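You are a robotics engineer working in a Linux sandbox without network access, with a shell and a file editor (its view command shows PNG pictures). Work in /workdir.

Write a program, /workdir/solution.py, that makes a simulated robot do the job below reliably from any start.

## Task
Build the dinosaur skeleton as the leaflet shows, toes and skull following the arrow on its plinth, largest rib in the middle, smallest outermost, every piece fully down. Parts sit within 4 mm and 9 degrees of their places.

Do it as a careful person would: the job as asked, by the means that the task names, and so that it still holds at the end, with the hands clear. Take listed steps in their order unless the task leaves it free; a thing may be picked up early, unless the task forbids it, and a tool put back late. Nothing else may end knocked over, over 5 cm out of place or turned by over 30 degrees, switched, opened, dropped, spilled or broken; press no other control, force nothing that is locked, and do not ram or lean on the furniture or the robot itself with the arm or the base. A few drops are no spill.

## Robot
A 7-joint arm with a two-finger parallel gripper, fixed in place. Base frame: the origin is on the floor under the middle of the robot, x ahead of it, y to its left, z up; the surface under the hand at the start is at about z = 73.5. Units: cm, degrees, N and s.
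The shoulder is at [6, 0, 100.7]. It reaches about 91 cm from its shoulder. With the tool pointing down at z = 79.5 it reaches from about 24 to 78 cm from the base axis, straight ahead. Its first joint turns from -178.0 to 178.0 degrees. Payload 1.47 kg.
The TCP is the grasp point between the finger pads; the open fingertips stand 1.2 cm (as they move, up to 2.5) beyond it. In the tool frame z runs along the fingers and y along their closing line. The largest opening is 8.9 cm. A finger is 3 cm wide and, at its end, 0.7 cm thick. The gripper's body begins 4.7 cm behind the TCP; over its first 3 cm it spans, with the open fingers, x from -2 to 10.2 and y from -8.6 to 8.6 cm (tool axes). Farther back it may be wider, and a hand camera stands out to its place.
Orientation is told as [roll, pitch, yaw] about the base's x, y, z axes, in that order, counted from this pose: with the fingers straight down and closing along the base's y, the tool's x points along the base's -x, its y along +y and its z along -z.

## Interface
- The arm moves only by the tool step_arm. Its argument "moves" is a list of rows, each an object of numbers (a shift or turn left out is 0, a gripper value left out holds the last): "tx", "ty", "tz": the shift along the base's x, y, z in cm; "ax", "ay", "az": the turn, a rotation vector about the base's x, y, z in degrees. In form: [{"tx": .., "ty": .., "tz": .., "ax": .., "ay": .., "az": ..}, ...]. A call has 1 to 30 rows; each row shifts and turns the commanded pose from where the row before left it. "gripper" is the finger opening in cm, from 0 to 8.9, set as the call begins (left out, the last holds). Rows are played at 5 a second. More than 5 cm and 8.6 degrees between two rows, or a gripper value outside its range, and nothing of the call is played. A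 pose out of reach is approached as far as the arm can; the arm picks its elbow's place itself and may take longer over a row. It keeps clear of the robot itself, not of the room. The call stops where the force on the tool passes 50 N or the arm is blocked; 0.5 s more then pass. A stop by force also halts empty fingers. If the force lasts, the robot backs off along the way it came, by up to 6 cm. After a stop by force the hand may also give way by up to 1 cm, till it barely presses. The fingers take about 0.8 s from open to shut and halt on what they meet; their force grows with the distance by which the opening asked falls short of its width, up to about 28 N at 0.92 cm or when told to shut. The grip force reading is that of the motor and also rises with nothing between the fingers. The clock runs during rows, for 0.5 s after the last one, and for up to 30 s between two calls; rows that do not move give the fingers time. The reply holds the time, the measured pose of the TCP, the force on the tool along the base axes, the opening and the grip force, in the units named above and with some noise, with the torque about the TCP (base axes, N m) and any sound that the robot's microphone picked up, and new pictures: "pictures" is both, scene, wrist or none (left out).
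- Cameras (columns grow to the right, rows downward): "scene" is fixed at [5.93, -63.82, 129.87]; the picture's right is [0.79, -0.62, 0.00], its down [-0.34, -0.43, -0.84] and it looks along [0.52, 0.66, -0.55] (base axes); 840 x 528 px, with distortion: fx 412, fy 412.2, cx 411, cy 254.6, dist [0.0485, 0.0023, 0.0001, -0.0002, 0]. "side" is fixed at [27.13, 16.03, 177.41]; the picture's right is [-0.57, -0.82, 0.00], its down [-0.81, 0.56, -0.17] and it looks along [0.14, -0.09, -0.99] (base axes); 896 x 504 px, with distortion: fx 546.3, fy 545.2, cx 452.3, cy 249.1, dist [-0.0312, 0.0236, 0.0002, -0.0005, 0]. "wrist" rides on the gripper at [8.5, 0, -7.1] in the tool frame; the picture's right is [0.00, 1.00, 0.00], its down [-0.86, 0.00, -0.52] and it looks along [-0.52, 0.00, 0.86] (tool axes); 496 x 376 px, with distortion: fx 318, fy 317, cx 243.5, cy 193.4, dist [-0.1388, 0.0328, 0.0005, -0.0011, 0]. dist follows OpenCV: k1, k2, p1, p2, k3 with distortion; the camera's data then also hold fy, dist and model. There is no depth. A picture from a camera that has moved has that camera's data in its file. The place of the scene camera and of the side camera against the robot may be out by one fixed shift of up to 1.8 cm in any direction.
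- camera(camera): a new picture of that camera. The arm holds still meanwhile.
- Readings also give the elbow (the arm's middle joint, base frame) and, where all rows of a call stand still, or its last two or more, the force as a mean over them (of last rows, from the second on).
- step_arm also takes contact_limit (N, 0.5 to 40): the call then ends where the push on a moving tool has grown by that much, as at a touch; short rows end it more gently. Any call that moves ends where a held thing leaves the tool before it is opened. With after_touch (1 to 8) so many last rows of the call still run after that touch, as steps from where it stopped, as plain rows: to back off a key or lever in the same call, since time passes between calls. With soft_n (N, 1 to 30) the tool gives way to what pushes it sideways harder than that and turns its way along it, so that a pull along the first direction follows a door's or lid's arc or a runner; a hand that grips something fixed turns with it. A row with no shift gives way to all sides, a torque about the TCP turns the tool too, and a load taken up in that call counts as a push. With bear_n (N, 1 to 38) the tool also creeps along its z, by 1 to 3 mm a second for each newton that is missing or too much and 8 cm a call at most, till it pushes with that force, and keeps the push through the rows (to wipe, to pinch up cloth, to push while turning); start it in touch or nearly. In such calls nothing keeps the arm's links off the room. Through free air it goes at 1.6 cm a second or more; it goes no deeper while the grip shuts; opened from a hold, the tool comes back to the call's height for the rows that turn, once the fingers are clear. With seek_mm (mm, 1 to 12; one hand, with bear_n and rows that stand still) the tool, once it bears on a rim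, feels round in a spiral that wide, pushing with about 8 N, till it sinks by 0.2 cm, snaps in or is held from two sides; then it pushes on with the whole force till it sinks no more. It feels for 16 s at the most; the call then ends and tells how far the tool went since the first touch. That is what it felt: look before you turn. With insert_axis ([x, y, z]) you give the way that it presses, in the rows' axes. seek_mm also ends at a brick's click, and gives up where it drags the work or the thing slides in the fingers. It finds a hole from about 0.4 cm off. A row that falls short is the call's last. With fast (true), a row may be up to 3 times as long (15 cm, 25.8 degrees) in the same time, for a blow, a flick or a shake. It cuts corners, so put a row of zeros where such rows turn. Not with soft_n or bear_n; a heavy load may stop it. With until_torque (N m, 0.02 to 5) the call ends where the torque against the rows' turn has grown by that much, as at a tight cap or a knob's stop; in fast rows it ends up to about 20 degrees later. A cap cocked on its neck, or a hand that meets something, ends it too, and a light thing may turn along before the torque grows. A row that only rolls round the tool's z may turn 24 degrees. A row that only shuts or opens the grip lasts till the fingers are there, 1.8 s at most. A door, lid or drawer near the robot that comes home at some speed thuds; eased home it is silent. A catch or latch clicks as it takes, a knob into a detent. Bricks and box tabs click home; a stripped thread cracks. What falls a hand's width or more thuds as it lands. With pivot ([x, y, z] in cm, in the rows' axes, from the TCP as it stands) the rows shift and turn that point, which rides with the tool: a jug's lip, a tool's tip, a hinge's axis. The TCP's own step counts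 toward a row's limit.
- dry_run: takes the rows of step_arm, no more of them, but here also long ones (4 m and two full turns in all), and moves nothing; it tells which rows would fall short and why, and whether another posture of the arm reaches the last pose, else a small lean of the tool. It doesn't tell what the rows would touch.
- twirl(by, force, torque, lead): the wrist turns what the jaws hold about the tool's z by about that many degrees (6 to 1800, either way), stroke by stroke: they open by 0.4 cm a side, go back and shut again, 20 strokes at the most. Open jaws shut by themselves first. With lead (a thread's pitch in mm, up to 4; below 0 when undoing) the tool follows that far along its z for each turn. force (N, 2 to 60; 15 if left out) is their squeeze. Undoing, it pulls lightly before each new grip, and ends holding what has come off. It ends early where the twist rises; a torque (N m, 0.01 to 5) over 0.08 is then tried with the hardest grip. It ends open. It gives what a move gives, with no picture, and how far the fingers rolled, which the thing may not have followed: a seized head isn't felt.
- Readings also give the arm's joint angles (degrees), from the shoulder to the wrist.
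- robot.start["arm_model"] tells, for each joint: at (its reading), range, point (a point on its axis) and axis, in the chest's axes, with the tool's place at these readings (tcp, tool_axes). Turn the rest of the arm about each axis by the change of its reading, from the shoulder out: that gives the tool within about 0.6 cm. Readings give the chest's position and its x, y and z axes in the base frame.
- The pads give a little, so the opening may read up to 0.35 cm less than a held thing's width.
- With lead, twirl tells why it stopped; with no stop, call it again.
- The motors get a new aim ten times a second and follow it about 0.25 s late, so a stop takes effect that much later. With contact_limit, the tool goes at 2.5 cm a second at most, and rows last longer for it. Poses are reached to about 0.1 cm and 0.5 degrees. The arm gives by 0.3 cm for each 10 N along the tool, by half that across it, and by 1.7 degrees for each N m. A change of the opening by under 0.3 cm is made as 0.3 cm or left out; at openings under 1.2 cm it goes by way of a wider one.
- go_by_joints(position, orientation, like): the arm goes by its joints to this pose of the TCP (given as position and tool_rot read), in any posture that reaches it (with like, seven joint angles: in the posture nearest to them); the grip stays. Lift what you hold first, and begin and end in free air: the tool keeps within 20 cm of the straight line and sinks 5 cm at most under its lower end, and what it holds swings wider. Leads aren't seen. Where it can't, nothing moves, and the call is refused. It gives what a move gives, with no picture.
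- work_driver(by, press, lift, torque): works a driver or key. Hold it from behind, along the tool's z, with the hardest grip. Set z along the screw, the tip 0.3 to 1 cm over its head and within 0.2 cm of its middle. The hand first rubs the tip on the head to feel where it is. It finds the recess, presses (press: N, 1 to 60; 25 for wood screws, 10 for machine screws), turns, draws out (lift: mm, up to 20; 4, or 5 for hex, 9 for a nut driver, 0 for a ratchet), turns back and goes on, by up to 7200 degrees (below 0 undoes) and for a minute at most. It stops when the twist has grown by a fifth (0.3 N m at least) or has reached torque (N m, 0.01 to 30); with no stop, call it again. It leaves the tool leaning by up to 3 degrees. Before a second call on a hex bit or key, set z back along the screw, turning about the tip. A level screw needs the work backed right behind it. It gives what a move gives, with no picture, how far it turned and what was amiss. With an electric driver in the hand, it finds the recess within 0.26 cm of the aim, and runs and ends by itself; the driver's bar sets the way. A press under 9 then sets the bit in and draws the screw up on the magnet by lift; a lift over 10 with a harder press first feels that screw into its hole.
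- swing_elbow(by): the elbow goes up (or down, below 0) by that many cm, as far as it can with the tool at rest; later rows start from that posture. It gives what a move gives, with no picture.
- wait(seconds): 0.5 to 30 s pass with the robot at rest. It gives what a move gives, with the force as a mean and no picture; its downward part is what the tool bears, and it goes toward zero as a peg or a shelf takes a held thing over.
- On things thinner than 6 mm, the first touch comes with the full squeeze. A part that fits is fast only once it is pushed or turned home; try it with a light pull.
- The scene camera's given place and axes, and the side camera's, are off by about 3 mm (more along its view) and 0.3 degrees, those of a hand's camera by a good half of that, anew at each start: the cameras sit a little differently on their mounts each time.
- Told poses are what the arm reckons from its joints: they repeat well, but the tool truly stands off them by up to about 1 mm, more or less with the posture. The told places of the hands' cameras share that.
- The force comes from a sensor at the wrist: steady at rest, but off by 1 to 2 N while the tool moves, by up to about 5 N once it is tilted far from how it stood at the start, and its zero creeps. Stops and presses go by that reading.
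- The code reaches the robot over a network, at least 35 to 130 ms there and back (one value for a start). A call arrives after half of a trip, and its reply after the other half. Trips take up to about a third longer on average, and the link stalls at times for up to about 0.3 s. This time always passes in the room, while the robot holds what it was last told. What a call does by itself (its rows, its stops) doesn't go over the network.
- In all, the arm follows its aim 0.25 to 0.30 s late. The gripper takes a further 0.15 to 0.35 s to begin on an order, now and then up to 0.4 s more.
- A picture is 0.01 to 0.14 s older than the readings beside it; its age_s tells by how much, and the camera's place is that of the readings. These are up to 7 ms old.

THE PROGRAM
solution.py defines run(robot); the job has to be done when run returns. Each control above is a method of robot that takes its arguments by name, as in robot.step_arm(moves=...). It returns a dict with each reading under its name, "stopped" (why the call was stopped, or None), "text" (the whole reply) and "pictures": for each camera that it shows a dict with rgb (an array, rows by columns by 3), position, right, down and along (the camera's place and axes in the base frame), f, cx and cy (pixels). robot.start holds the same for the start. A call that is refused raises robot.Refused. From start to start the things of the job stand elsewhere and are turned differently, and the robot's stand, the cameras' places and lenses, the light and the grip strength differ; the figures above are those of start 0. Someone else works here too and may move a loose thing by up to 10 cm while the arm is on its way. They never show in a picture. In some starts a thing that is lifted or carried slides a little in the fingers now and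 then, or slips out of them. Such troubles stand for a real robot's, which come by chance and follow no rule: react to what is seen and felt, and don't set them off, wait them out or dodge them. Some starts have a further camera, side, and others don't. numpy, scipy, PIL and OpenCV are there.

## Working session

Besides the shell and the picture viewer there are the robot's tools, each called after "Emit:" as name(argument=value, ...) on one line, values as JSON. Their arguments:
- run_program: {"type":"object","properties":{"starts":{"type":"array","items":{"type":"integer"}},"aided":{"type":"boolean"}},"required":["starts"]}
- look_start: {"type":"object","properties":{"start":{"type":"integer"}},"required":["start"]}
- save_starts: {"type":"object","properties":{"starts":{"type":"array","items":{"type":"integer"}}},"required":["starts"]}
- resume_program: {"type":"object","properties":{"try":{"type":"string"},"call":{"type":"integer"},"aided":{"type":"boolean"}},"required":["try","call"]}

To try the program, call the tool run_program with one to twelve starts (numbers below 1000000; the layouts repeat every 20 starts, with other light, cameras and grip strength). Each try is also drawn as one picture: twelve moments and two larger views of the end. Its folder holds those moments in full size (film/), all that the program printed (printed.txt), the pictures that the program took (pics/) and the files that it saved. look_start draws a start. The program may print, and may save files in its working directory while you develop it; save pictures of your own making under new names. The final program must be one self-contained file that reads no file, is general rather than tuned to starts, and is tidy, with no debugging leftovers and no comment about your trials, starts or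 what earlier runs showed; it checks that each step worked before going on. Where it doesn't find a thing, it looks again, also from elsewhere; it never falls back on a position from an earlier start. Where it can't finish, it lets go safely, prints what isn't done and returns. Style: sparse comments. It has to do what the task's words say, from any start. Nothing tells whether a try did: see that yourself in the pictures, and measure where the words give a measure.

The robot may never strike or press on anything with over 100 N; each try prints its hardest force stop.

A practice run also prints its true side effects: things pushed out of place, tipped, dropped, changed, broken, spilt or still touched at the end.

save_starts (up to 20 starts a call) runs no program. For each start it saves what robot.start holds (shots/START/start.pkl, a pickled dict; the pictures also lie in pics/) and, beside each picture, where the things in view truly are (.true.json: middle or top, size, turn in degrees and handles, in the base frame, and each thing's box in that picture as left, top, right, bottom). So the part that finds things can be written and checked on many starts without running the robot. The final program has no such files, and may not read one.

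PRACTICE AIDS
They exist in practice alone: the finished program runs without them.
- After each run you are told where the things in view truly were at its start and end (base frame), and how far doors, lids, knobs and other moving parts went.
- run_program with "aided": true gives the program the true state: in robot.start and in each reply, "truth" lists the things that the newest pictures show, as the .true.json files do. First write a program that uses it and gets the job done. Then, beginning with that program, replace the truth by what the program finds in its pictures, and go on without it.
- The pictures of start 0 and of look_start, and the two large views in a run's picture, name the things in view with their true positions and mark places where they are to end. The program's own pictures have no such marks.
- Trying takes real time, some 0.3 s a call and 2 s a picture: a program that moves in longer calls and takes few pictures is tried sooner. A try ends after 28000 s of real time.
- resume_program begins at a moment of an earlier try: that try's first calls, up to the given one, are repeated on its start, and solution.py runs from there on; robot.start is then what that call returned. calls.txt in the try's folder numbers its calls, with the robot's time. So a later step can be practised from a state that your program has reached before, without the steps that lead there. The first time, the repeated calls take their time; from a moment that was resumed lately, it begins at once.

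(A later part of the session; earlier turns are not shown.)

Emit:
run_program(starts=[500,501,502,503,504,505,506,507,508,509,510,511], aided=true)

```text
start 500: the program ran to its end; ended at 1555 s after 692 calls; force stops 0; side effects: none; picture: runs/037_start500/film.png
truly, at the start (base frame, cm): dinosaur plinth middle [39.3, 2.8, 74.5], turned 2.0 degrees; thin leg middle [33.6, 29.0, 78.8], turned -87.0 degrees; thin leg middle [40.6, 29.4, 78.8], turned -87.0 degrees; thick leg middle [47.6, 29.5, 78.8], turned -87.0 degrees; thick leg middle [54.6, 29.9, 78.8], turned -87.0 degrees; cross bar middle [55.3, -20.6, 75.6], turned -98.0 degrees; cross bar middle [54.3, -27.5, 75.6], turned -98.0 degrees; backbone middle [43.5, 37.8, 81.2], turned -177.0 degrees; small rib middle [35.6, -18.0, 77.6], turned -98.0 degrees; medium rib middle [33.8, -31.9, 78.1], turned -98.0 degrees; large rib middle [44.6, -26.2, 78.7], turned -98.0 degrees; medium rib middle [45.5, -19.3, 78.1], turned -98.0 degrees; small rib middle [34.7, -24.9, 77.6], turned -98.0 degrees; tail bone middle [41.2, -32.9, 76.1], turned -98.0 degrees; tail bone middle [47.7, -33.7, 76.1], turned -98.0 degrees; skull middle [54.7, -34.0, 77.0], turned -98.0 degrees
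truly, at the end (base frame, cm): dinosaur plinth middle [39.3, 2.8, 74.5], turned 2.0 degrees; thin leg middle [32.2, -0.9, 78.8], turned 2.0 degrees; thin leg middle [32.0, 6.0, 78.8], turned 2.0 degrees; thick leg middle [46.3, -0.5, 78.8], turned 2.0 degrees; thick leg middle [46.2, 6.3, 78.8], turned 2.0 degrees; cross bar middle [32.3, 2.6, 82.6], turned 2.0 degrees; cross bar middle [46.3, 2.9, 82.6], turned 2.0 degrees; backbone middle [40.8, 2.8, 86.4], turned 1.0 degrees; small rib middle [34.7, 2.6, 84.2], turned 1.0 degrees; medium rib middle [41.6, 2.8, 83.6], turned -179.0 degrees; large rib middle [39.3, 2.8, 83.1], turned 1.0 degrees; medium rib middle [37.0, 2.7, 83.6], turned 1.0 degrees; small rib middle [43.9, 2.8, 84.2], turned 1.0 degrees; tail bone middle [52.1, 3.0, 83.0], turned 2.0 degrees; tail bone middle [49.3, 3.0, 84.2], turned 1.0 degrees; skull middle [24.7, 2.3, 92.7], turned 1.0 degrees
Trouble with the thick leg: it slipped out of the fingers.
Trouble with the large rib: it slipped out of the fingers.
Trouble with the medium rib: it slipped out of the fingers.
stands moved [[0.1, 0.2], [0.3, 0.0], [0.5, 0.6]]
The skeleton is complete.

start 501: the program ran to its end; ended at 1421 s after 654 calls; force stops 0; side effects: none; picture: runs/037_start501/film.png
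truly, at the start (base frame, cm): dinosaur plinth middle [28.5, 43.8, 74.5], turned 170.0 degrees; thin leg middle [7.4, 51.1, 78.8], turned -48.0 degrees; thin leg middle [12.6, 55.8, 78.8], turned -48.0 degrees; thick leg middle [17.9, 60.4, 78.8], turned -48.0 degrees; thick leg middle [23.0, 65.1, 78.8], turned -48.0 degrees; cross bar middle [58.0, 31.9, 75.6], turned -47.0 degrees; cross bar middle [62.8, 26.7, 75.6], turned -47.0 degrees; backbone middle [9.4, 64.1, 81.2], turned -138.0 degrees; small rib middle [43.5, 18.4, 77.6], turned -47.0 degrees; medium rib middle [53.0, 8.1, 78.1], turned -47.0 degrees; large rib middle [55.6, 20.1, 78.7], turned -47.0 degrees; medium rib middle [50.8, 25.2, 78.1], turned -47.0 degrees; small rib middle [48.3, 13.3, 77.6], turned -47.0 degrees; tail bone middle [58.5, 13.2, 76.1], turned -47.0 degrees; tail bone middle [63.3, 17.6, 76.1], turned -47.0 degrees; skull middle [68.0, 22.9, 77.0], turned -47.0 degrees
truly, at the end (base frame, cm): dinosaur plinth middle [28.5, 43.8, 74.5], turned 171.0 degrees; thin leg middle [36.1, 46.0, 78.8], turned 170.0 degrees; thin leg middle [35.0, 39.3, 78.8], turned 171.0 degrees; thick leg middle [22.2, 48.3, 78.8], turned 170.0 degrees; thick leg middle [21.1, 41.6, 78.8], turned 171.0 degrees; cross bar middle [35.4, 42.7, 82.6], turned -10.0 degrees; cross bar middle [21.6, 45.0, 82.6], turned -10.0 degrees; backbone middle [27.0, 44.1, 86.4], turned 171.0 degrees; small rib middle [33.0, 43.1, 84.2], turned -10.0 degrees; medium rib middle [26.2, 44.2, 83.6], turned -10.0 degrees; large rib middle [28.5, 43.8, 83.1], turned -10.0 degrees; medium rib middle [30.7, 43.5, 83.6], turned -10.0 degrees; small rib middle [23.9, 44.6, 84.2], turned 169.0 degrees; tail bone middle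 [15.9, 46.0, 83.0], turned -10.0 degrees; tail bone middle [18.6, 45.5, 84.2], turned -9.0 degrees; skull middle [42.9, 41.5, 92.8], turned 171.0 degrees
Trouble with the thick leg: it slipped out of the fingers.
Trouble with the small rib: it slipped out of the fingers.
Trouble with the small rib: the fingers missed it.
Trouble with the small rib: it slipped out of the fingers.
Trouble with the tail bone: it slipped out of the fingers.
stands moved [[0.0, 0.0], [0.3, 0.3], [0.1, 0.3]]
The skeleton is complete.

start 502: the program ran to its end; ended at 1712 s after 775 calls; force stops 0; side effects: none; picture: runs/037_start502/film.png
truly, at the start (base frame, cm): dinosaur plinth middle [42.7, -0.3, 74.5], turned 24.0 degrees; thin leg middle [27.6, 26.8, 78.8], turned -81.0 degrees; thin leg middle [34.5, 28.0, 78.8], turned -81.0 degrees; thick leg middle [41.4, 28.9, 78.8], turned -81.0 degrees; thick leg middle [48.3, 30.0, 78.8], turned -81.0 degrees; cross bar middle [48.8, -19.1, 75.6], turned -85.0 degrees; cross bar middle [49.3, -26.1, 75.6], turned -85.0 degrees; backbone middle [36.4, 36.7, 81.2], turned -171.0 degrees; small rib middle [29.0, -20.8, 77.6], turned -85.0 degrees; medium rib middle [30.2, -34.7, 78.1], turned -85.0 degrees; large rib middle [39.6, -26.9, 78.7], turned -85.0 degrees; medium rib middle [39.0, -19.9, 78.1], turned -85.0 degrees; small rib middle [29.6, -27.7, 77.6], turned -85.0 degrees; tail bone middle [37.7, -34.1, 76.1], turned -85.0 degrees; tail bone middle [44.1, -33.6, 76.1], turned -85.0 degrees; skull middle [51.1, -32.3, 77.0], turned -85.0 degrees
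truly, at the end (base frame, cm): dinosaur plinth middle [42.7, -0.3, 74.5], turned 24.0 degrees; thin leg middle [37.5, -6.3, 78.8], turned 24.0 degrees; thin leg middle [34.8, -0.1, 78.8], turned 24.0 degrees; thick leg middle [50.5, -0.7, 78.8], turned 24.0 degrees; thick leg middle [47.7, 5.6, 78.8], turned 24.0 degrees; cross bar middle [36.3, -3.2, 82.6], turned -156.0 degrees; cross bar middle [49.1, 2.5, 82.6], turned -156.0 degrees; backbone middle [44.1, 0.2, 86.4], turned 24.0 degrees; small rib middle [38.5, -2.2, 84.2], turned -157.0 degrees; medium rib middle [44.8, 0.6, 83.6], turned 24.0 degrees; large rib middle [42.7, -0.4, 83.1], turned -156.0 degrees; medium rib middle [40.6, -1.3, 83.6], turned -156.0 degrees; small rib middle [47.0, 1.5, 84.2], turned 24.0 degrees; tail bone middle [54.5, 4.8, 83.0], turned 24.0 degrees; tail bone middle [51.9, 3.6, 84.2], turned 24.0 degrees; skull middle [29.3, -6.2, 92.7], turned 24.0 degrees
Trouble with the thin leg: it slipped out of the fingers.
Trouble with the thin leg: it slipped out of the fingers.
Trouble with the cross bar: it slipped out of the fingers.
Trouble with the skull: it slipped out of the fingers.
Trouble with the skull: the arm fell short: out of reach.
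Trouble with the skull: it slipped out of the fingers.
stands moved [[0.0, 0.1], [0.4, 0.1], [0.3, 0.3]]
The skeleton is complete.

start 503: the program ran to its end; ended at 1062 s after 502 calls; force stops 0; side effects: none; picture: runs/037_start503/film.png
truly, at the start (base frame, cm): dinosaur plinth middle [45.5, 7.1, 74.5], turned -37.0 degrees; thin leg middle [32.9, 30.9, 78.8], turned -98.0 degrees; thin leg middle [39.9, 30.0, 78.8], turned -98.0 degrees; thick leg middle [46.8, 28.9, 78.8], turned -98.0 degrees; thick leg middle [53.7, 27.9, 78.8], turned -98.0 degrees; cross bar middle [53.5, -20.1, 75.6], turned -92.0 degrees; cross bar middle [53.2, -27.1, 75.6], turned -92.0 degrees; backbone middle [44.3, 37.7, 81.2], turned 172.0 degrees; small rib middle [33.7, -19.4, 77.6], turned -92.0 degrees; medium rib middle [33.2, -33.4, 78.1], turned -92.0 degrees; large rib middle [43.4, -26.8, 78.7], turned -92.0 degrees; medium rib middle [43.7, -19.8, 78.1], turned -92.0 degrees; small rib middle [33.4, -26.4, 77.6], turned -92.0 degrees; tail bone middle [40.7, -33.6, 76.1], turned -92.0 degrees; tail bone middle [47.2, -33.9, 76.1], turned -92.0 degrees; skull middle [54.2, -33.5, 77.0], turned -92.0 degrees
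truly, at the end (base frame, cm): dinosaur plinth middle [45.5, 7.1, 74.5], turned -37.0 degrees; thin leg middle [37.7, 8.7, 78.8], turned -37.0 degrees; thin leg middle [41.7, 14.2, 78.8], turned -37.0 degrees; thick leg middle [49.0, 0.3, 78.8], turned -37.0 degrees; thick leg middle [53.1, 5.7, 78.8], turned -37.0 degrees; cross bar middle [39.9, 11.3, 82.6], turned -37.0 degrees; cross bar middle [51.1, 3.0, 82.6], turned -37.0 degrees; backbone middle [46.7, 6.3, 86.4], turned -37.0 degrees; small rib middle [41.9, 9.9, 84.2], turned -36.0 degrees; medium rib middle [47.4, 5.8, 83.6], turned -37.0 degrees; large rib middle [45.5, 7.2, 83.1], turned -37.0 degrees; medium rib middle [43.7, 8.5, 83.6], turned -37.0 degrees; small rib middle [49.2, 4.4, 84.2], turned -37.0 degrees; tail bone middle [55.8, -0.5, 83.0], turned -37.0 degrees; tail bone middle [53.5, 1.2, 84.2], turned -36.0 degrees; skull middle [33.8, 15.9, 92.8], turned -37.0 degrees
Trouble with the thin leg: it slipped out of the fingers.
Trouble with the thick leg: it slipped out of the fingers.
Trouble with the cross bar: it slipped out of the fingers.
stands moved [[0.0, 0.0], [0.3, 0.1], [0.3, 0.2]]
The skeleton is complete.

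start 504: the program ran to its end; ended at 1528 s after 719 calls; force stops 0; side effects: none; picture: runs/037_start504/film.png
truly, at the start (base frame, cm): dinosaur plinth middle [40.2, 35.5, 74.5], turned -85.0 degrees; thin leg middle [7.4, 44.5, 78.8], turned -46.0 degrees; thin leg middle [12.4, 49.4, 78.8], turned -46.0 degrees; thick leg middle [17.6, 54.1, 78.8], turned -46.0 degrees; thick leg middle [22.6, 59.0, 78.8], turned -46.0 degrees; cross bar middle [60.1, 24.8, 75.6], turned -52.0 degrees; cross bar middle [64.4, 19.3, 75.6], turned -52.0 degrees; backbone middle [9.1, 57.7, 81.2], turned -136.0 degrees; small rib middle [44.6, 12.5, 77.6], turned -52.0 degrees; medium rib middle [53.3, 1.5, 78.1], turned -52.0 degrees; large rib middle [56.8, 13.2, 78.7], turned -52.0 degrees; medium rib middle [52.4, 18.7, 78.1], turned -52.0 degrees; small rib middle [48.9, 7.0, 77.6], turned -52.0 degrees; tail bone middle [59.2, 6.2, 76.1], turned -52.0 degrees; tail bone middle [64.2, 10.2, 76.1], turned -52.0 degrees; skull middle [69.3, 15.1, 77.0], turned -52.0 degrees
truly, at the end (base frame, cm): dinosaur plinth middle [40.2, 35.5, 74.5], turned -85.0 degrees; thin leg middle [36.2, 42.4, 78.8], turned -85.0 degrees; thin leg middle [43.0, 43.0, 78.8], turned -85.0 degrees; thick leg middle [37.4, 28.3, 78.8], turned -85.0 degrees; thick leg middle [44.2, 28.8, 78.8], turned -85.0 degrees; cross bar middle [39.6, 42.5, 82.6], turned -85.0 degrees; cross bar middle [40.8, 28.5, 82.6], turned -85.0 degrees; backbone middle [40.3, 34.0, 86.4], turned -85.0 degrees; small rib middle [39.8, 40.1, 84.2], turned -85.0 degrees; medium rib middle [40.4, 33.2, 83.6], turned -86.0 degrees; large rib middle [40.2, 35.5, 83.1], turned -85.0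 degrees; medium rib middle [40.0, 37.8, 83.6], turned -85.0 degrees; small rib middle [40.6, 31.0, 84.2], turned -85.0 degrees; tail bone middle [41.3, 22.8, 83.0], turned -85.0 degrees; tail bone middle [41.0, 25.6, 84.2], turned 95.0 degrees; skull middle [38.9, 50.1, 92.7], turned -85.0 degrees
Trouble with the small rib: it slipped out of the fingers.
Trouble with the tail bone: it slipped out of the fingers.
Trouble with the tail bone: it slipped out of the fingers.
stands moved [[0.1, 0.2], [0.1, 0.3], [0.1, 0.1]]
The skeleton is complete.

start 505: the program ran to its end; ended at 3139 s after 1348 calls; force stops 1, the hardest at 69 N; side effects: none; picture: runs/037_start505/film.png
truly, at the start (base frame, cm): dinosaur plinth middle [35.7, 26.3, 74.5], turned 117.0 degrees; thin leg middle [11.4, 42.7, 78.8], turned -53.0 degrees; thin leg middle [17.0, 46.9, 78.8], turned -53.0 degrees; thick leg middle [22.6, 51.0, 78.8], turned -53.0 degrees; thick leg middle [28.2, 55.2, 78.8], turned -53.0 degrees; cross bar middle [63.3, 19.6, 75.6], turned -50.0 degrees; cross bar middle [67.8, 14.2, 75.6], turned -50.0 degrees; backbone middle [14.6, 55.5, 81.2], turned -143.0 degrees; small rib middle [48.1, 6.9, 77.6], turned -50.0 degrees; medium rib middle [57.1, -3.9, 78.1], turned -50.0 degrees; large rib middle [60.3, 7.9, 78.7], turned -50.0 degrees; medium rib middle [55.8, 13.3, 78.1], turned -50.0 degrees; small rib middle [52.6, 1.5, 77.6], turned -50.0 degrees; tail bone middle [62.8, 1.0, 76.1], turned -50.0 degrees; tail bone middle [67.8, 5.1, 76.1], turned -50.0 degrees; skull middle [72.8, 10.1, 77.0], turned -50.0 degrees
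truly, at the end (base frame, cm): dinosaur plinth middle [35.3, 30.0, 74.5], turned 110.0 degrees; thin leg middle [41.0, 24.4, 78.8], turned 110.0 degrees; thin leg middle [34.6, 22.0, 78.8], turned 110.0 degrees; thick leg middle [39.2, 42.0, 74.9], turned -125.0 degrees; thick leg middle [29.8, 35.4, 78.8], turned 110.0 degrees; cross bar middle [37.8, 23.4, 82.6], turned -70.0 degrees; cross bar middle [36.9, 46.2, 77.3], turned 52.0 degrees; backbone middle [28.0, 62.0, 76.2], turned 140.0 degrees; small rib middle [32.3, 59.1, 74.2], turned -113.0 degrees; medium rib middle [28.4, 60.6, 76.1], turned -1.0 degrees; large rib middle [48.9, 56.7, 76.5], turned -138.0 degrees; medium rib middle [29.8, 72.6, 73.7], turned 26.0 degrees; small rib middle [24.6, 62.7, 76.6], turned -33.0 degrees; tail bone middle [34.2, 61.0, 73.7], turned -133.0 degrees; tail bone middle [40.7, 59.4, 73.7], turned 162.0 degrees; skull middle [44.4, 56.6, 74.3], turned 141.0 degrees
Trouble with the medium rib: it slipped out of the fingers.
Trouble with the small rib: it slipped out of the fingers.
Trouble with the tail bone: it slipped out of the fingers.
Trouble with the skull: the fingers met something.
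Trouble with the skull: the fingers met something.
Trouble with the skull: the fingers met something.
Trouble with the skull: the fingers met something.
Trouble with the skull: the fingers met something.
Trouble with the skull: the fingers missed it.
stands moved [[3.7, 7.5], [4.3, 6.1], [0.1, 0.1]]
Not in place: thick leg, cross bar, backbone, large rib, medium rib, medium rib, small rib, small rib, tail bone, tail bone, skull

start 506: the program ran to its end; ended at 4176 s after 1848 calls; force stops 0; side effects: none; picture: runs/037_start506/film.png
truly, at the start (base frame, cm): dinosaur plinth middle [38.7, 36.2, 74.5], turned 158.0 degrees; thin leg middle [12.5, 50.6, 78.8], turned -47.0 degrees; thin leg middle [17.6, 55.3, 78.8], turned -47.0 degrees; thick leg middle [22.8, 59.9, 78.8], turned -47.0 degrees; thick leg middle [28.0, 64.7, 78.8], turned -47.0 degrees; cross bar middle [63.0, 27.7, 75.6], turned -52.0 degrees; cross bar middle [67.4, 22.2, 75.6], turned -52.0 degrees; backbone middle [14.4, 63.6, 81.2], turned -137.0 degrees; small rib middle [47.5, 15.5, 77.6], turned -52.0 degrees; medium rib middle [56.1, 4.4, 78.1], turned -52.0 degrees; large rib middle [59.7, 16.1, 78.7], turned -52.0 degrees; medium rib middle [55.3, 21.6, 78.1], turned -52.0 degrees; small rib middle [51.8, 9.9, 77.6], turned -52.0 degrees; tail bone middle [62.0, 9.1, 76.1], turned -52.0 degrees; tail bone middle [67.1, 13.1, 76.1], turned -52.0 degrees; skull middle [72.2, 17.9, 77.0], turned -52.0 degrees
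truly, at the end (base frame, cm): dinosaur plinth middle [38.7, 36.2, 74.5], turned 157.0 degrees; thin leg middle [46.7, 36.5, 78.8], turned 157.0 degrees; thin leg middle [44.0, 30.2, 78.8], turned 157.0 degrees; thick leg middle [33.6, 42.0, 78.8], turned 157.0 degrees; thick leg middle [31.0, 35.7, 78.8], turned 157.0 degrees; cross bar middle [45.2, 33.4, 82.6], turned -23.0 degrees; cross bar middle [32.3, 38.8, 82.6], turned -23.0 degrees; backbone middle [31.9, 51.5, 78.9], turned 147.0 degrees; small rib middle [37.0, 48.6, 76.8], turned -32.0 degrees; medium rib middle [31.1, 52.3, 77.6], turned -34.0 degrees; large rib middle [32.6, 51.3, 77.1], turned -35.0 degrees; medium rib middle [33.7, 50.7, 76.9], turned -39.0 degrees; small rib middle [29.3, 53.6, 77.1], turned -34.0 degrees; tail bone middle [22.4, 57.9, 77.1], turned -32.0 degrees; tail bone middle [24.8, 56.5, 77.6], turned -33.0 degrees; skull middle [43.3, 51.8, 74.8], turned 150.0 degrees
Trouble with the cross bar: it slipped out of the fingers.
Trouble with the backbone: it slipped out of the fingers.
Trouble with the large rib: it slipped out of the fingers.
Trouble with the large rib: it slipped out of the fingers.
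Trouble with the tail bone: it slipped out of the fingers.
stands moved [[0.1, 0.4], [0.2, 0.4], [0.4, 0.0]]
Not in place: backbone, large rib, medium rib, medium rib, small rib, small rib, tail bone, tail bone, skull

start 507: the program ran to its end; ended at 1605 s after 748 calls; force stops 0; side effects: none; picture: runs/037_start507/film.png
truly, at the start (base frame, cm): dinosaur plinth middle [35.0, 46.2, 74.5], turned -146.0 degrees; thin leg middle [14.7, 52.7, 78.8], turned -36.0 degrees; thin leg middle [18.8, 58.4, 78.8], turned -36.0 degrees; thick leg middle [23.0, 64.0, 78.8], turned -36.0 degrees; thick leg middle [27.1, 69.7, 78.8], turned -36.0 degrees; cross bar middle [62.7, 35.4, 75.6], turned -43.0 degrees; cross bar middle [67.9, 30.7, 75.6], turned -43.0 degrees; backbone middle [14.0, 66.0, 81.2], turned -126.0 degrees; small rib middle [49.3, 20.8, 77.6], turned -43.0 degrees; medium rib middle [59.6, 11.4, 78.1], turned -43.0 degrees; large rib middle [61.3, 23.5, 78.7], turned -43.0 degrees; medium rib middle [56.1, 28.2, 78.1], turned -43.0 degrees; small rib middle [54.5, 16.1, 77.6], turned -43.0 degrees; tail bone middle [64.7, 16.9, 76.1], turned -43.0 degrees; tail bone middle [69.1, 21.7, 76.1], turned -43.0 degrees; skull middle [73.4, 27.3, 77.0], turned -43.0 degrees
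truly, at the end (base frame, cm): dinosaur plinth middle [35.0, 46.2, 74.5], turned -146.0 degrees; thin leg middle [39.0, 53.0, 78.8], turned -146.0 degrees; thin leg middle [42.9, 47.4, 78.8], turned -146.0 degrees; thick leg middle [27.3, 45.1, 78.8], turned -146.0 degrees; thick leg middle [31.2, 39.4, 78.8], turned -146.0 degrees; cross bar middle [40.8, 50.1, 82.6], turned 34.0 degrees; cross bar middle [29.2, 42.2, 82.6], turned 34.0 degrees; backbone middle [33.8, 45.3, 86.4], turned -146.0 degrees; small rib middle [38.8, 48.7, 84.2], turned -146.0 degrees; medium rib middle [33.2, 44.9, 83.6], turned 34.0 degrees; large rib middle [35.0, 46.2, 83.1], turned 34.0 degrees; medium rib middle [37.0, 47.5, 83.6], turned 34.0 degrees; small rib middle [31.3, 43.6, 84.2], turned 34.0 degrees; tail bone middle [24.5, 39.0, 83.0], turned 34.0 degrees; tail bone middle [26.8, 40.5, 84.2], turned 34.0 degrees; skull middle [47.2, 54.4, 92.7], turned -146.0 degrees
Trouble with the thick leg: it slipped out of the fingers.
Trouble with the small rib: it slipped out of the fingers.
Trouble with the small rib: it slipped out of the fingers.
Trouble with the tail bone: it slipped out of the fingers.
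Trouble with the tail bone: the fingers missed it.
Trouble with the tail bone: the fingers missed it.
stands moved [[0.0, 0.1], [0.5, 0.1], [0.6, 1.0]]
The skeleton is complete.

start 508: the program ran to its end; ended at 1117 s after 524 calls; force stops 0; side effects: none; picture: runs/037_start508/film.png
truly, at the start (base frame, cm): dinosaur plinth middle [32.4, 35.8, 74.5], turned -10.0 degrees; thin leg middle [8.3, 48.5, 78.8], turned -44.0 degrees; thin leg middle [13.1, 53.5, 78.8], turned -44.0 degrees; thick leg middle [18.1, 58.5, 78.8], turned -44.0 degrees; thick leg middle [22.9, 63.5, 78.8], turned -44.0 degrees; cross bar middle [55.8, 26.7, 75.6], turned -50.0 degrees; cross bar middle [60.3, 21.3, 75.6], turned -50.0 degrees; backbone middle [9.4, 61.6, 81.2], turned -134.0 degrees; small rib middle [40.6, 14.1, 77.6], turned -50.0 degrees; medium rib middle [49.5, 3.3, 78.1], turned -50.0 degrees; large rib middle [52.8, 15.0, 78.7], turned -50.0 degrees; medium rib middle [48.3, 20.4, 78.1], turned -50.0 degrees; small rib middle [45.1, 8.7, 77.6], turned -50.0 degrees; tail bone middle [55.3, 8.1, 76.1], turned -50.0 degrees; tail bone middle [60.3, 12.2, 76.1], turned -50.0 degrees; skull middle [65.3, 17.2, 77.0], turned -50.0 degrees
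truly, at the end (base frame, cm): dinosaur plinth middle [32.4, 35.8, 74.5], turned -10.0 degrees; thin leg middle [24.7, 33.8, 78.8], turned -10.0 degrees; thin leg middle [26.0, 40.5, 78.8], turned -10.0 degrees; thick leg middle [38.6, 31.2, 78.8], turned -10.0 degrees; thick leg middle [39.9, 37.9, 78.8], turned -10.0 degrees; cross bar middle [25.5, 37.1, 82.6], turned -10.0 degrees; cross bar middle [39.3, 34.6, 82.6], turned -11.0 degrees; backbone middle [33.9, 35.6, 86.4], turned -10.0 degrees; small rib middle [27.9, 36.7, 84.2], turned -10.0 degrees; medium rib middle [34.7, 35.4, 83.6], turned -11.0 degrees; large rib middle [32.4, 35.9, 83.1], turned -11.0 degrees; medium rib middle [30.2, 36.3, 83.6], turned -10.0 degrees; small rib middle [36.9, 35.0, 84.2], turned -11.0 degrees; tail bone middle [45.0, 33.6, 83.0], turned -10.0 degrees; tail bone middle [42.2, 34.1, 84.2], turned -11.0 degrees; skull middle [18.0, 38.5, 92.7], turned -10.0 degrees
Trouble with the thick leg: it slipped out of the fingers.
Trouble with the cross bar: it slipped out of the fingers.
Trouble with the small rib: it slipped out of the fingers.
Trouble with the tail bone: it slipped out of the fingers.
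stands moved [[0.0, 0.0], [0.2, 0.1], [0.3, 0.2]]
The skeleton is complete.

start 509: the program ran to its end; ended at 1199 s after 576 calls; force stops 0; side effects: none; picture: runs/037_start509/film.png
truly, at the start (base frame, cm): dinosaur plinth middle [37.5, 4.3, 74.5], turned -122.0 degrees; thin leg middle [32.9, 24.0, 78.8], turned -84.0 degrees; thin leg middle [39.9, 24.8, 78.8], turned -84.0 degrees; thick leg middle [46.8, 25.5, 78.8], turned -84.0 degrees; thick leg middle [53.8, 26.2, 78.8], turned -84.0 degrees; cross bar middle [52.9, -25.0, 75.6], turned -92.0 degrees; cross bar middle [52.6, -32.0, 75.6], turned -92.0 degrees; backbone middle [42.2, 33.4, 81.2], turned -174.0 degrees; small rib middle [33.1, -24.2, 77.6], turned -92.0 degrees; medium rib middle [32.5, -38.2, 78.1], turned -92.0 degrees; large rib middle [42.8, -31.6, 78.7], turned -92.0 degrees; medium rib middle [43.1, -24.6, 78.1], turned -92.0 degrees; small rib middle [32.8, -31.2, 77.6], turned -92.0 degrees; tail bone middle [40.0, -38.5, 76.1], turned -92.0 degrees; tail bone middle [46.5, -38.7, 76.1], turned -92.0 degrees; skull middle [53.5, -38.4, 77.0], turned -92.0 degrees
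truly, at the end (base frame, cm): dinosaur plinth middle [37.5, 4.3, 74.5], turned -122.0 degrees; thin leg middle [38.4, 12.2, 78.8], turned -121.0 degrees; thin leg middle [44.2, 8.7, 78.8], turned -121.0 degrees; thick leg middle [31.0, 0.2, 78.8], turned -122.0 degrees; thick leg middle [36.8, -3.4, 78.8], turned -122.0 degrees; cross bar middle [41.2, 10.3, 82.6], turned -122.0 degrees; cross bar middle [33.9, -1.6, 82.6], turned -122.0 degrees; backbone middle [36.7, 3.1, 86.4], turned -122.0 degrees; small rib middle [40.0, 8.2, 84.2], turned -122.0 degrees; medium rib middle [36.3, 2.4, 83.6], turned -122.0 degrees; large rib middle [37.5, 4.3, 83.1], turned -122.0 degrees; medium rib middle [38.7, 6.3, 83.6], turned -117.0 degrees; small rib middle [35.1, 0.4, 84.2], turned -122.0 degrees; tail bone middle [30.8, -6.5, 83.0], turned -122.0 degrees; tail bone middle [32.2, -4.1, 84.2], turned -121.0 degrees; skull middle [45.1, 16.9, 92.7], turned -122.0 degrees
Trouble with the cross bar: it slipped out of the fingers.
Trouble with the small rib: it slipped out of the fingers.
Trouble with the tail bone: it slipped out of the fingers.
stands moved [[0.0, 0.1], [0.2, 0.2], [0.7, 0.0]]
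The skeleton is complete.

start 510: the program ran to its end; ended at 1403 s after 656 calls; force stops 0; side effects: none; picture: runs/037_start510/film.png
truly, at the start (base frame, cm): dinosaur plinth middle [39.4, 38.0, 74.5], turned 95.0 degrees; thin leg middle [17.8, 44.9, 78.8], turned -41.0 degrees; thin leg middle [22.4, 50.1, 78.8], turned -41.0 degrees; thick leg middle [27.1, 55.3, 78.8], turned -41.0 degrees; thick leg middle [31.8, 60.5, 78.8], turned -41.0 degrees; cross bar middle [63.8, 25.2, 75.6], turned -44.0 degrees; cross bar middle [68.9, 20.3, 75.6], turned -44.0 degrees; backbone middle [18.3, 58.1, 81.2], turned -131.0 degrees; small rib middle [50.1, 10.9, 77.6], turned -44.0 degrees; medium rib middle [60.2, 1.2, 78.1], turned -44.0 degrees; large rib middle [62.1, 13.3, 78.7], turned -44.0 degrees; medium rib middle [57.1, 18.1, 78.1], turned -44.0 degrees; small rib middle [55.2, 6.0, 77.6], turned -44.0 degrees; tail bone middle [65.4, 6.6, 76.1], turned -44.0 degrees; tail bone middle [69.9, 11.3, 76.1], turned -44.0 degrees; skull middle [74.3, 16.8, 77.0], turned -44.0 degrees
truly, at the end (base frame, cm): dinosaur plinth middle [39.4, 38.0, 74.5], turned 95.0 degrees; thin leg middle [43.4, 31.2, 78.8], turned 95.0 degrees; thin leg middle [36.6, 30.6, 78.8], turned 95.0 degrees; thick leg middle [42.1, 45.2, 78.8], turned 95.0 degrees; thick leg middle [35.4, 44.7, 78.8], turned 95.0 degrees; cross bar middle [40.0, 31.1, 82.6], turned -85.0 degrees; cross bar middle [38.8, 45.0, 82.6], turned -85.0 degrees; backbone middle [39.3, 39.6, 86.4], turned 95.0 degrees; small rib middle [39.8, 33.5, 84.2], turned -85.0 degrees; medium rib middle [39.2, 40.4, 83.6], turned -85.0 degrees; large rib middle [39.4, 38.0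, 83.1], turned -84.0 degrees; medium rib middle [39.6, 35.8, 83.6], turned -85.0 degrees; small rib middle [39.0, 42.7, 84.2], turned -85.0 degrees; tail bone middle [38.3, 50.8, 83.0], turned -84.0 degrees; tail bone middle [38.5, 48.0, 84.2], turned 95.0 degrees; skull middle [40.7, 23.5, 92.7], turned 95.0 degrees
Trouble with the thick leg: it slipped out of the fingers.
Trouble with the cross bar: it slipped out of the fingers.
Trouble with the cross bar: it slipped out of the fingers.
Trouble with the cross bar: it slipped out of the fingers.
Trouble with the tail bone: it slipped out of the fingers.
Trouble with the tail bone: it slipped out of the fingers.
stands moved [[0.1, 0.1], [0.5, 0.1], [0.5, 0.3]]
The skeleton is complete.

start 511: the program ran to its end; ended at 1833 s after 783 calls; force stops 0; side effects: none; picture: runs/037_start511/film.png
truly, at the start (base frame, cm): dinosaur plinth middle [32.4, -7.4, 74.5], turned 136.0 degrees; thin leg middle [30.4, 15.1, 78.8], turned -91.0 degrees; thin leg middle [37.4, 15.0, 78.8], turned -91.0 degrees; thick leg middle [44.4, 14.8, 78.8], turned -91.0 degrees; thick leg middle [51.4, 14.7, 78.8], turned -91.0 degrees; cross bar middle [49.8, -34.0, 75.6], turned -90.0 degrees; cross bar middle [49.8, -41.0, 75.6], turned -90.0 degrees; backbone middle [40.8, 23.3, 81.2], turned 179.0 degrees; small rib middle [30.0, -34.0, 77.6], turned -90.0 degrees; medium rib middle [30.0, -48.0, 78.1], turned -90.0 degrees; large rib middle [40.0, -41.0, 78.7], turned -90.0 degrees; medium rib middle [40.0, -34.0, 78.1], turned -90.0 degrees; small rib middle [30.0, -41.0, 77.6], turned -90.0 degrees; tail bone middle [37.5, -48.0, 76.1], turned -90.0 degrees; tail bone middle [44.0, -48.0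, 76.1], turned -90.0 degrees; skull middle [51.0, -47.3, 77.0], turned -90.0 degrees
truly, at the end (base frame, cm): dinosaur plinth middle [32.4, -7.4, 74.5], turned 136.0 degrees; thin leg middle [39.9, -10.0, 78.8], turned 136.0 degrees; thin leg middle [35.1, -14.8, 78.8], turned 136.0 degrees; thick leg middle [29.8, -0.1, 78.8], turned 136.0 degrees; thick leg middle [25.0, -4.9, 78.8], turned 136.0 degrees; cross bar middle [37.4, -12.3, 82.6], turned -44.0 degrees; cross bar middle [27.4, -2.5, 82.6], turned -44.0 degrees; backbone middle [31.3, -6.3, 86.4], turned 136.0 degrees; small rib middle [35.7, -10.6, 84.2], turned 135.0 degrees; medium rib middle [30.7, -5.7, 83.6], turned -43.0 degrees; large rib middle [32.3, -7.4, 83.1], turned -44.0 degrees; medium rib middle [34.0, -9.0, 83.6], turned -45.0 degrees; small rib middle [29.1, -4.2, 84.2], turned -44.0 degrees; tail bone middle [23.2, 1.6, 83.0], turned -44.0 degrees; tail bone middle [25.2, -0.4, 84.2], turned -44.0 degrees; skull middle [42.8, -17.6, 92.7], turned 136.0 degrees
Trouble with the cross bar: it slipped out of the fingers.
Trouble with the backbone: it slipped out of the fingers.
Trouble with the backbone: it slipped out of the fingers.
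Trouble with the medium rib: it slipped out of the fingers.
Trouble with the small rib: it slipped out of the fingers.
Trouble with the small rib: it slipped out of the fingers.
Trouble with the small rib: it slipped out of the fingers.
Trouble with the small rib: the fingers missed it.
Trouble with the tail bone: it slipped out of the fingers.
stands moved [[0.1, 0.0], [0.3, 0.2], [0.7, 0.4]]
The skeleton is complete.
```

```bash
cd /workdir; for r in 505 506; do echo == $r; n=$(grep -n "===== skull" runs/037_start$r/log.txt | head -1 | cut -d: -f1); sed -n "$((n-3)),$((n+52))p" runs/037_start$r/log.txt | cut -c1-150; done
```

```text
== 505
[470 1037]   down 0.45 [-0.06  0.07  0.45  0.13  0.13  0.1 ] False [-0.22 -0.18  0.14]
[478 1052]   track plinth 1.0 [-0.02 -0.05  0.01  0.01]
[478 1052]   inspect 0.96 [-0.04  0.    0.01 -0.09 -0.27 -0.27] tail bone True
[478 1052] ===== skull
[478 1052]   choose 12 0.02 after 0.02 grip [ 0.6  0.  -0.5  0.   0.   0. ] 1.5 0.0 lean 4.0
[483 1064]   track rib rack 0.93 [-0.02 -0.04  0.01  0.08]
[486 1070]   gripped 1.48 [-0.    0.01 -0.04  0.05 -0.1  -0.  ] [0. 0. 1.]
[490 1079]   track plinth 1.0 [ 0.    0.   -0.    0.02]
[490 1079]   in hand 0 0 [-0.   -0.    0.02]
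[490 1079]   support 1.0 [-0.04 -0.   -0.04]
[495 1088]   down 0.95 [-0.08 -0.01  0.98 -0.29  0.2   0.2 ] False [ 0.21 -0.8   1.59]
[497 1091]   track plinth 1.0 [-0.01 -0.02 -0.    0.  ]
[497 1091]   in hand 0 0 [0.   0.   0.05]
[497 1091]   support 1.0 [-0.05 -0.   -0.09]
[503 1100]   down 0.95 [ 0.06 -0.01  1.   -0.1  -0.2   0.  ] False [ 0.01 -0.33  0.32]
[505 1103]   down 0.45 [ 0.    0.05  0.37 -0.1  -0.2   0.  ] False [ 0.24 -0.42  0.69]
[513 1118]   track plinth 0.95 [-0.    0.03 -0.01  0.1 ]
[513 1118]   inspect 0.94 [ 0.24 -0.04 -0.38  0.15  5.52 -0.19] skull False
[521 1135]   track plinth 0.96 [-0.02 -0.01  0.01 -0.13]
[521 1135]   inspect 0.91 [ 0.27  0.01 -0.37 -0.16  6.65  0.04] skull False
[527 1149]   track plinth 0.91 [ 0.04  0.01 -0.    0.03]
[527 1149]   inspect 0.88 [-0.27  0.02  0.5  -0.03  4.21 -0.01] backbone False
[537 1168]   track plinth 0.93 [-0.01  0.01  0.01 -0.01]
[537 1168]   inspect 0.88 [-0.    0.46  0.07  0.01 -0.51  0.7 ] cross bar False
[545 1187]   track plinth 0.96 [ 0.   -0.04 -0.01  0.  ]
[545 1187]   inspect 0.81 [-0.21  0.02  0.08 -0.36 -2.75  0.02] thin leg True
[555 1210]   track plinth 0.91 [-0.    0.04 -0.02 -0.04]
[555 1210]   inspect 0.78 [-0.22  0.    0.04 -0.24 -3.05  0.1 ] thin leg True
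[558 1218]   pressed cross bar 0.06
[561 1224]   pressed cross bar 0.04
[570 1241]   track plinth 0.91 [-0.01 -0.02  0.01  0.01]
[570 1241]   inspect 0.92 [-0.01  0.44  0.03 -0.05  0.04 -0.9 ] cross bar False
[578 1260]   track plinth 0.99 [ 0.02  0.02  0.01 -0.02]
[578 1260]   inspect 0.95 [-0.01 -0.19 -0.01  0.18  0.07  1.81] cross bar True
[583 1272]   pressed backbone 1.05
[586 1279]   pressed backbone 0.05
[593 1294]   track plinth 0.97 [-0.04 -0.02  0.01  0.08]
[593 1294]   inspect 0.89 [-0.24  0.01  0.5  -0.11  4.11 -0.06] backbone False
[597 1304]   pressed skull 0.04
[604 1323]   track plinth 0.96 [ 0.01 -0.01 -0.02 -0.  ]
[604 1323]   inspect 0.94 [ 0.29 -0.02 -0.36  0.03  6.   -0.4 ] skull False
[614 1348]   locate [0.71 0.71 0.71 0.56] [ 41.97  14.26  91.   -62.84   7.91  -0.66]
[626 1375]   locate [0.78 0.78 0.78 0.7 ] [ 41.96  14.25  90.96 -62.64   7.51  -0.39]
[626 1375]   choose 246 0.0 after 0.0 grip [  0.6   0.   -0.5 180.    0.    0. ] 1.5 0.0 lean 7.52
[631 1392]   gripped 1.48 [ 0.   -0.02 -0.08 -0.06  0.41 -0.1 ] [0. 0. 1.]
[631 1392]   draw out [0. 0. 1.] 0.0
[633 1395]   track plinth 0.99 [ 0.   -0.01 -0.    0.08]
[633 1395]   in hand 0 0 [ 0.    0.   -0.02]
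[633 1395]   support amiss 0.48
[634 1397]   parking 2 [0. 0. 0.] [ 54.59  34.7   73.44 -60.     0.     0.  ] 0.81
[637 1408]   put down [-0.06 -0.01 -0.32 -0.1  -0.09  0.1 ]
[647 1430]   track plinth 0.96 [ 0.03  0.01  0.02 -0.01]
[647 1430]   inspect 0.82 [-0.29 -0.    0.48 -0.02  4.11 -0.04] backbone False
[655 1448]   track plinth 0.88 [-0.02 -0.01  0.   -0.  ]
[655 1448]   inspect 0.93 [-0.    0.45  0.02 -0.13 -0.   -0.33] cross bar False
[661 1461]   track plinth 0.98 [ 0.   -0.01 -0.02  0.02]
== 506
[654 1473]   down 0.45 [ 0.06 -0.04  0.48 -0.27  0.1  -0.1 ] False [-0.12  0.15 -0.01]
[662 1488]   track plinth 1.0 [-0.02 -0.01 -0.    0.1 ]
[662 1488]   inspect 0.98 [ 0.06 -0.06 -0.02 -0.25 -0.17  0.06] tail bone True
[662 1488] ===== skull
[662 1488]   choose 12 0.08 after 0.0 grip [  0.6   0.   -0.5 180.    0.    0. ] 1.5 0.0 lean 4.0
[667 1497]   track rib rack 0.88 [-0.03  0.01  0.01  0.01]
[670 1503]   gripped 1.47 [ 0.02  0.01  0.   -0.03  0.2  -0.3 ] [0. 0. 1.]
[673 1511]   track plinth 0.99 [ 0.   -0.02  0.01 -0.07]
[673 1511]   in hand 0 0 [-0.    0.02  0.28]
[673 1511]   support 1.0 [ 0.05  0.02 -0.  ]
[682 1523]   down 0.95 [ 0.16 -0.1   1.06  0.3   0.    0.  ] False [ 0.11 -0.02 -0.04]
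[684 1525]   down 0.45 [0.13 0.   0.46 0.3  0.   0.  ] False [ 0.12 -0.13  1.1 ]
[686 1529]   track plinth 0.98 [ 0.02 -0.02 -0.    0.17]
[686 1529]   in hand 0 0 [ 0.    0.02 -0.02]
[686 1529]   support 0.96 [0.02 0.01 0.02]
[691 1537]   down 0.95 [ 0.08 -0.01  0.95  0.13  0.    0.  ] False [0.07 0.16 0.06]
[693 1540]   down 0.45 [0.03 0.05 0.46 0.13 0.   0.  ] False [0.23 0.14 1.23]
[695 1543]   track plinth 0.99 [-0.02  0.01  0.01 -0.06]
[695 1543]   in hand 0 0 [0. 0. 0.]
[695 1543]   support 1.0 [ 0.01  0.05 -0.  ]
[703 1554]   down 0.95 [0.03 0.13 0.93 0.19 0.   0.1 ] False [0.16 0.01 0.22]
[705 1557]   down 0.45 [-0.05  0.22  0.49  0.19  0.    0.1 ] False [ 0.17 -0.03  1.12]
[707 1560]   track plinth 0.99 [ 0.01  0.02  0.01 -0.14]
[707 1560]   in hand 0 0 [ 0.   -0.01  0.01]
[707 1560]   support 1.0 [-0.01  0.09 -0.  ]
[714 1571]   down 0.95 [ 0.04 -0.06  0.98 -0.07 -0.1   0.3 ] False [ 0.92 -0.3   1.89]
[716 1574]   track plinth 1.0 [ 0.02 -0.03  0.    0.14]
[716 1574]   in hand 0 0 [ 0.   -0.02 -0.03]
[716 1574]   support 1.0 [-0.02  0.05 -0.  ]
[722 1583]   down 0.95 [-0.13  0.06  0.98  0.09 -0.1   0.1 ] False [ 0.62 -0.29  1.55]
[723 1584]   parking 2 [0. 0. 0.] [ 42.3   52.41  73.46 -30.     0.     0.  ] 0.67
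[726 1594]   put down [-0.01 -0.01 -0.16 -0.1   0.2   0.3 ]
[738 1618]   track plinth 0.95 [-0.02 -0.01 -0.04 -0.07]
[738 1618]   inspect 0.78 [-0.32  0.03  0.46  0.11  4.16 -0.08] backbone False
[746 1634]   track plinth 0.97 [0.01 0.04 0.07 0.04]
[746 1634]   inspect 0.96 [-0.01  0.47  0.01 -0.04  0.13 -0.57] cross bar False
[754 1653]   track plinth 0.97 [-0.02 -0.01 -0.02 -0.03]
[754 1653]   inspect 0.7 [-0.25  0.02  0.03  0.55 -3.69  0.09] thin leg True
[760 1670]   track plinth 0.79 [-0.   -0.01 -0.05  0.07]
[760 1670]   inspect 0.7 [-0.22  0.03  0.07 -0.06 -3.03 -0.12] thin leg True
[763 1680]   pressed cross bar 0.05
[766 1687]   pressed cross bar 0.05
[775 1704]   track plinth 0.91 [ 0.    0.01  0.04 -0.09]
[775 1704]   inspect 0.96 [-0.01  0.45  0.05 -0.1   0.06  0.03] cross bar False
[783 1719]   track plinth 0.92 [-0.01  0.   -0.01  0.03]
[783 1719]   inspect 0.89 [-0.01 -0.18 -0.   -0.11 -0.11  2.85] cross bar True
[788 1731]   pressed backbone 1.03
[791 1738]   pressed backbone 0.04
[800 1755]   track plinth 0.96 [ 0.02 -0.01 -0.02  0.03]
[800 1755]   inspect 0.89 [-0.3  -0.    0.49 -0.04  4.16 -0.01] backbone False
[812 1779]   locate [0.86 0.86 0.86] [ 42.19  52.48  73.41 -30.3   -0.33  -0.23]
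[822 1805]   locate [0.92 0.92 0.92] [ 42.17  52.52  73.43 -30.2   -0.07   0.3 ]
[822 1805]   choose 94 1.03 after 0.0 grip [  0.81   0.     0.79 180.     0.     0.  ] 1.5 1.03 lean 0.0
[827 1819]   gripped 1.47 [ 0.01 -0.04  0.04 -0.21 -0.1  -0.2 ] [0. 0. 1.]
[827 1819]   draw out [0. 0. 1.] 0.0
[829 1824]   track plinth 0.96 [ 0.02 -0.04 -0.    0.02]
```

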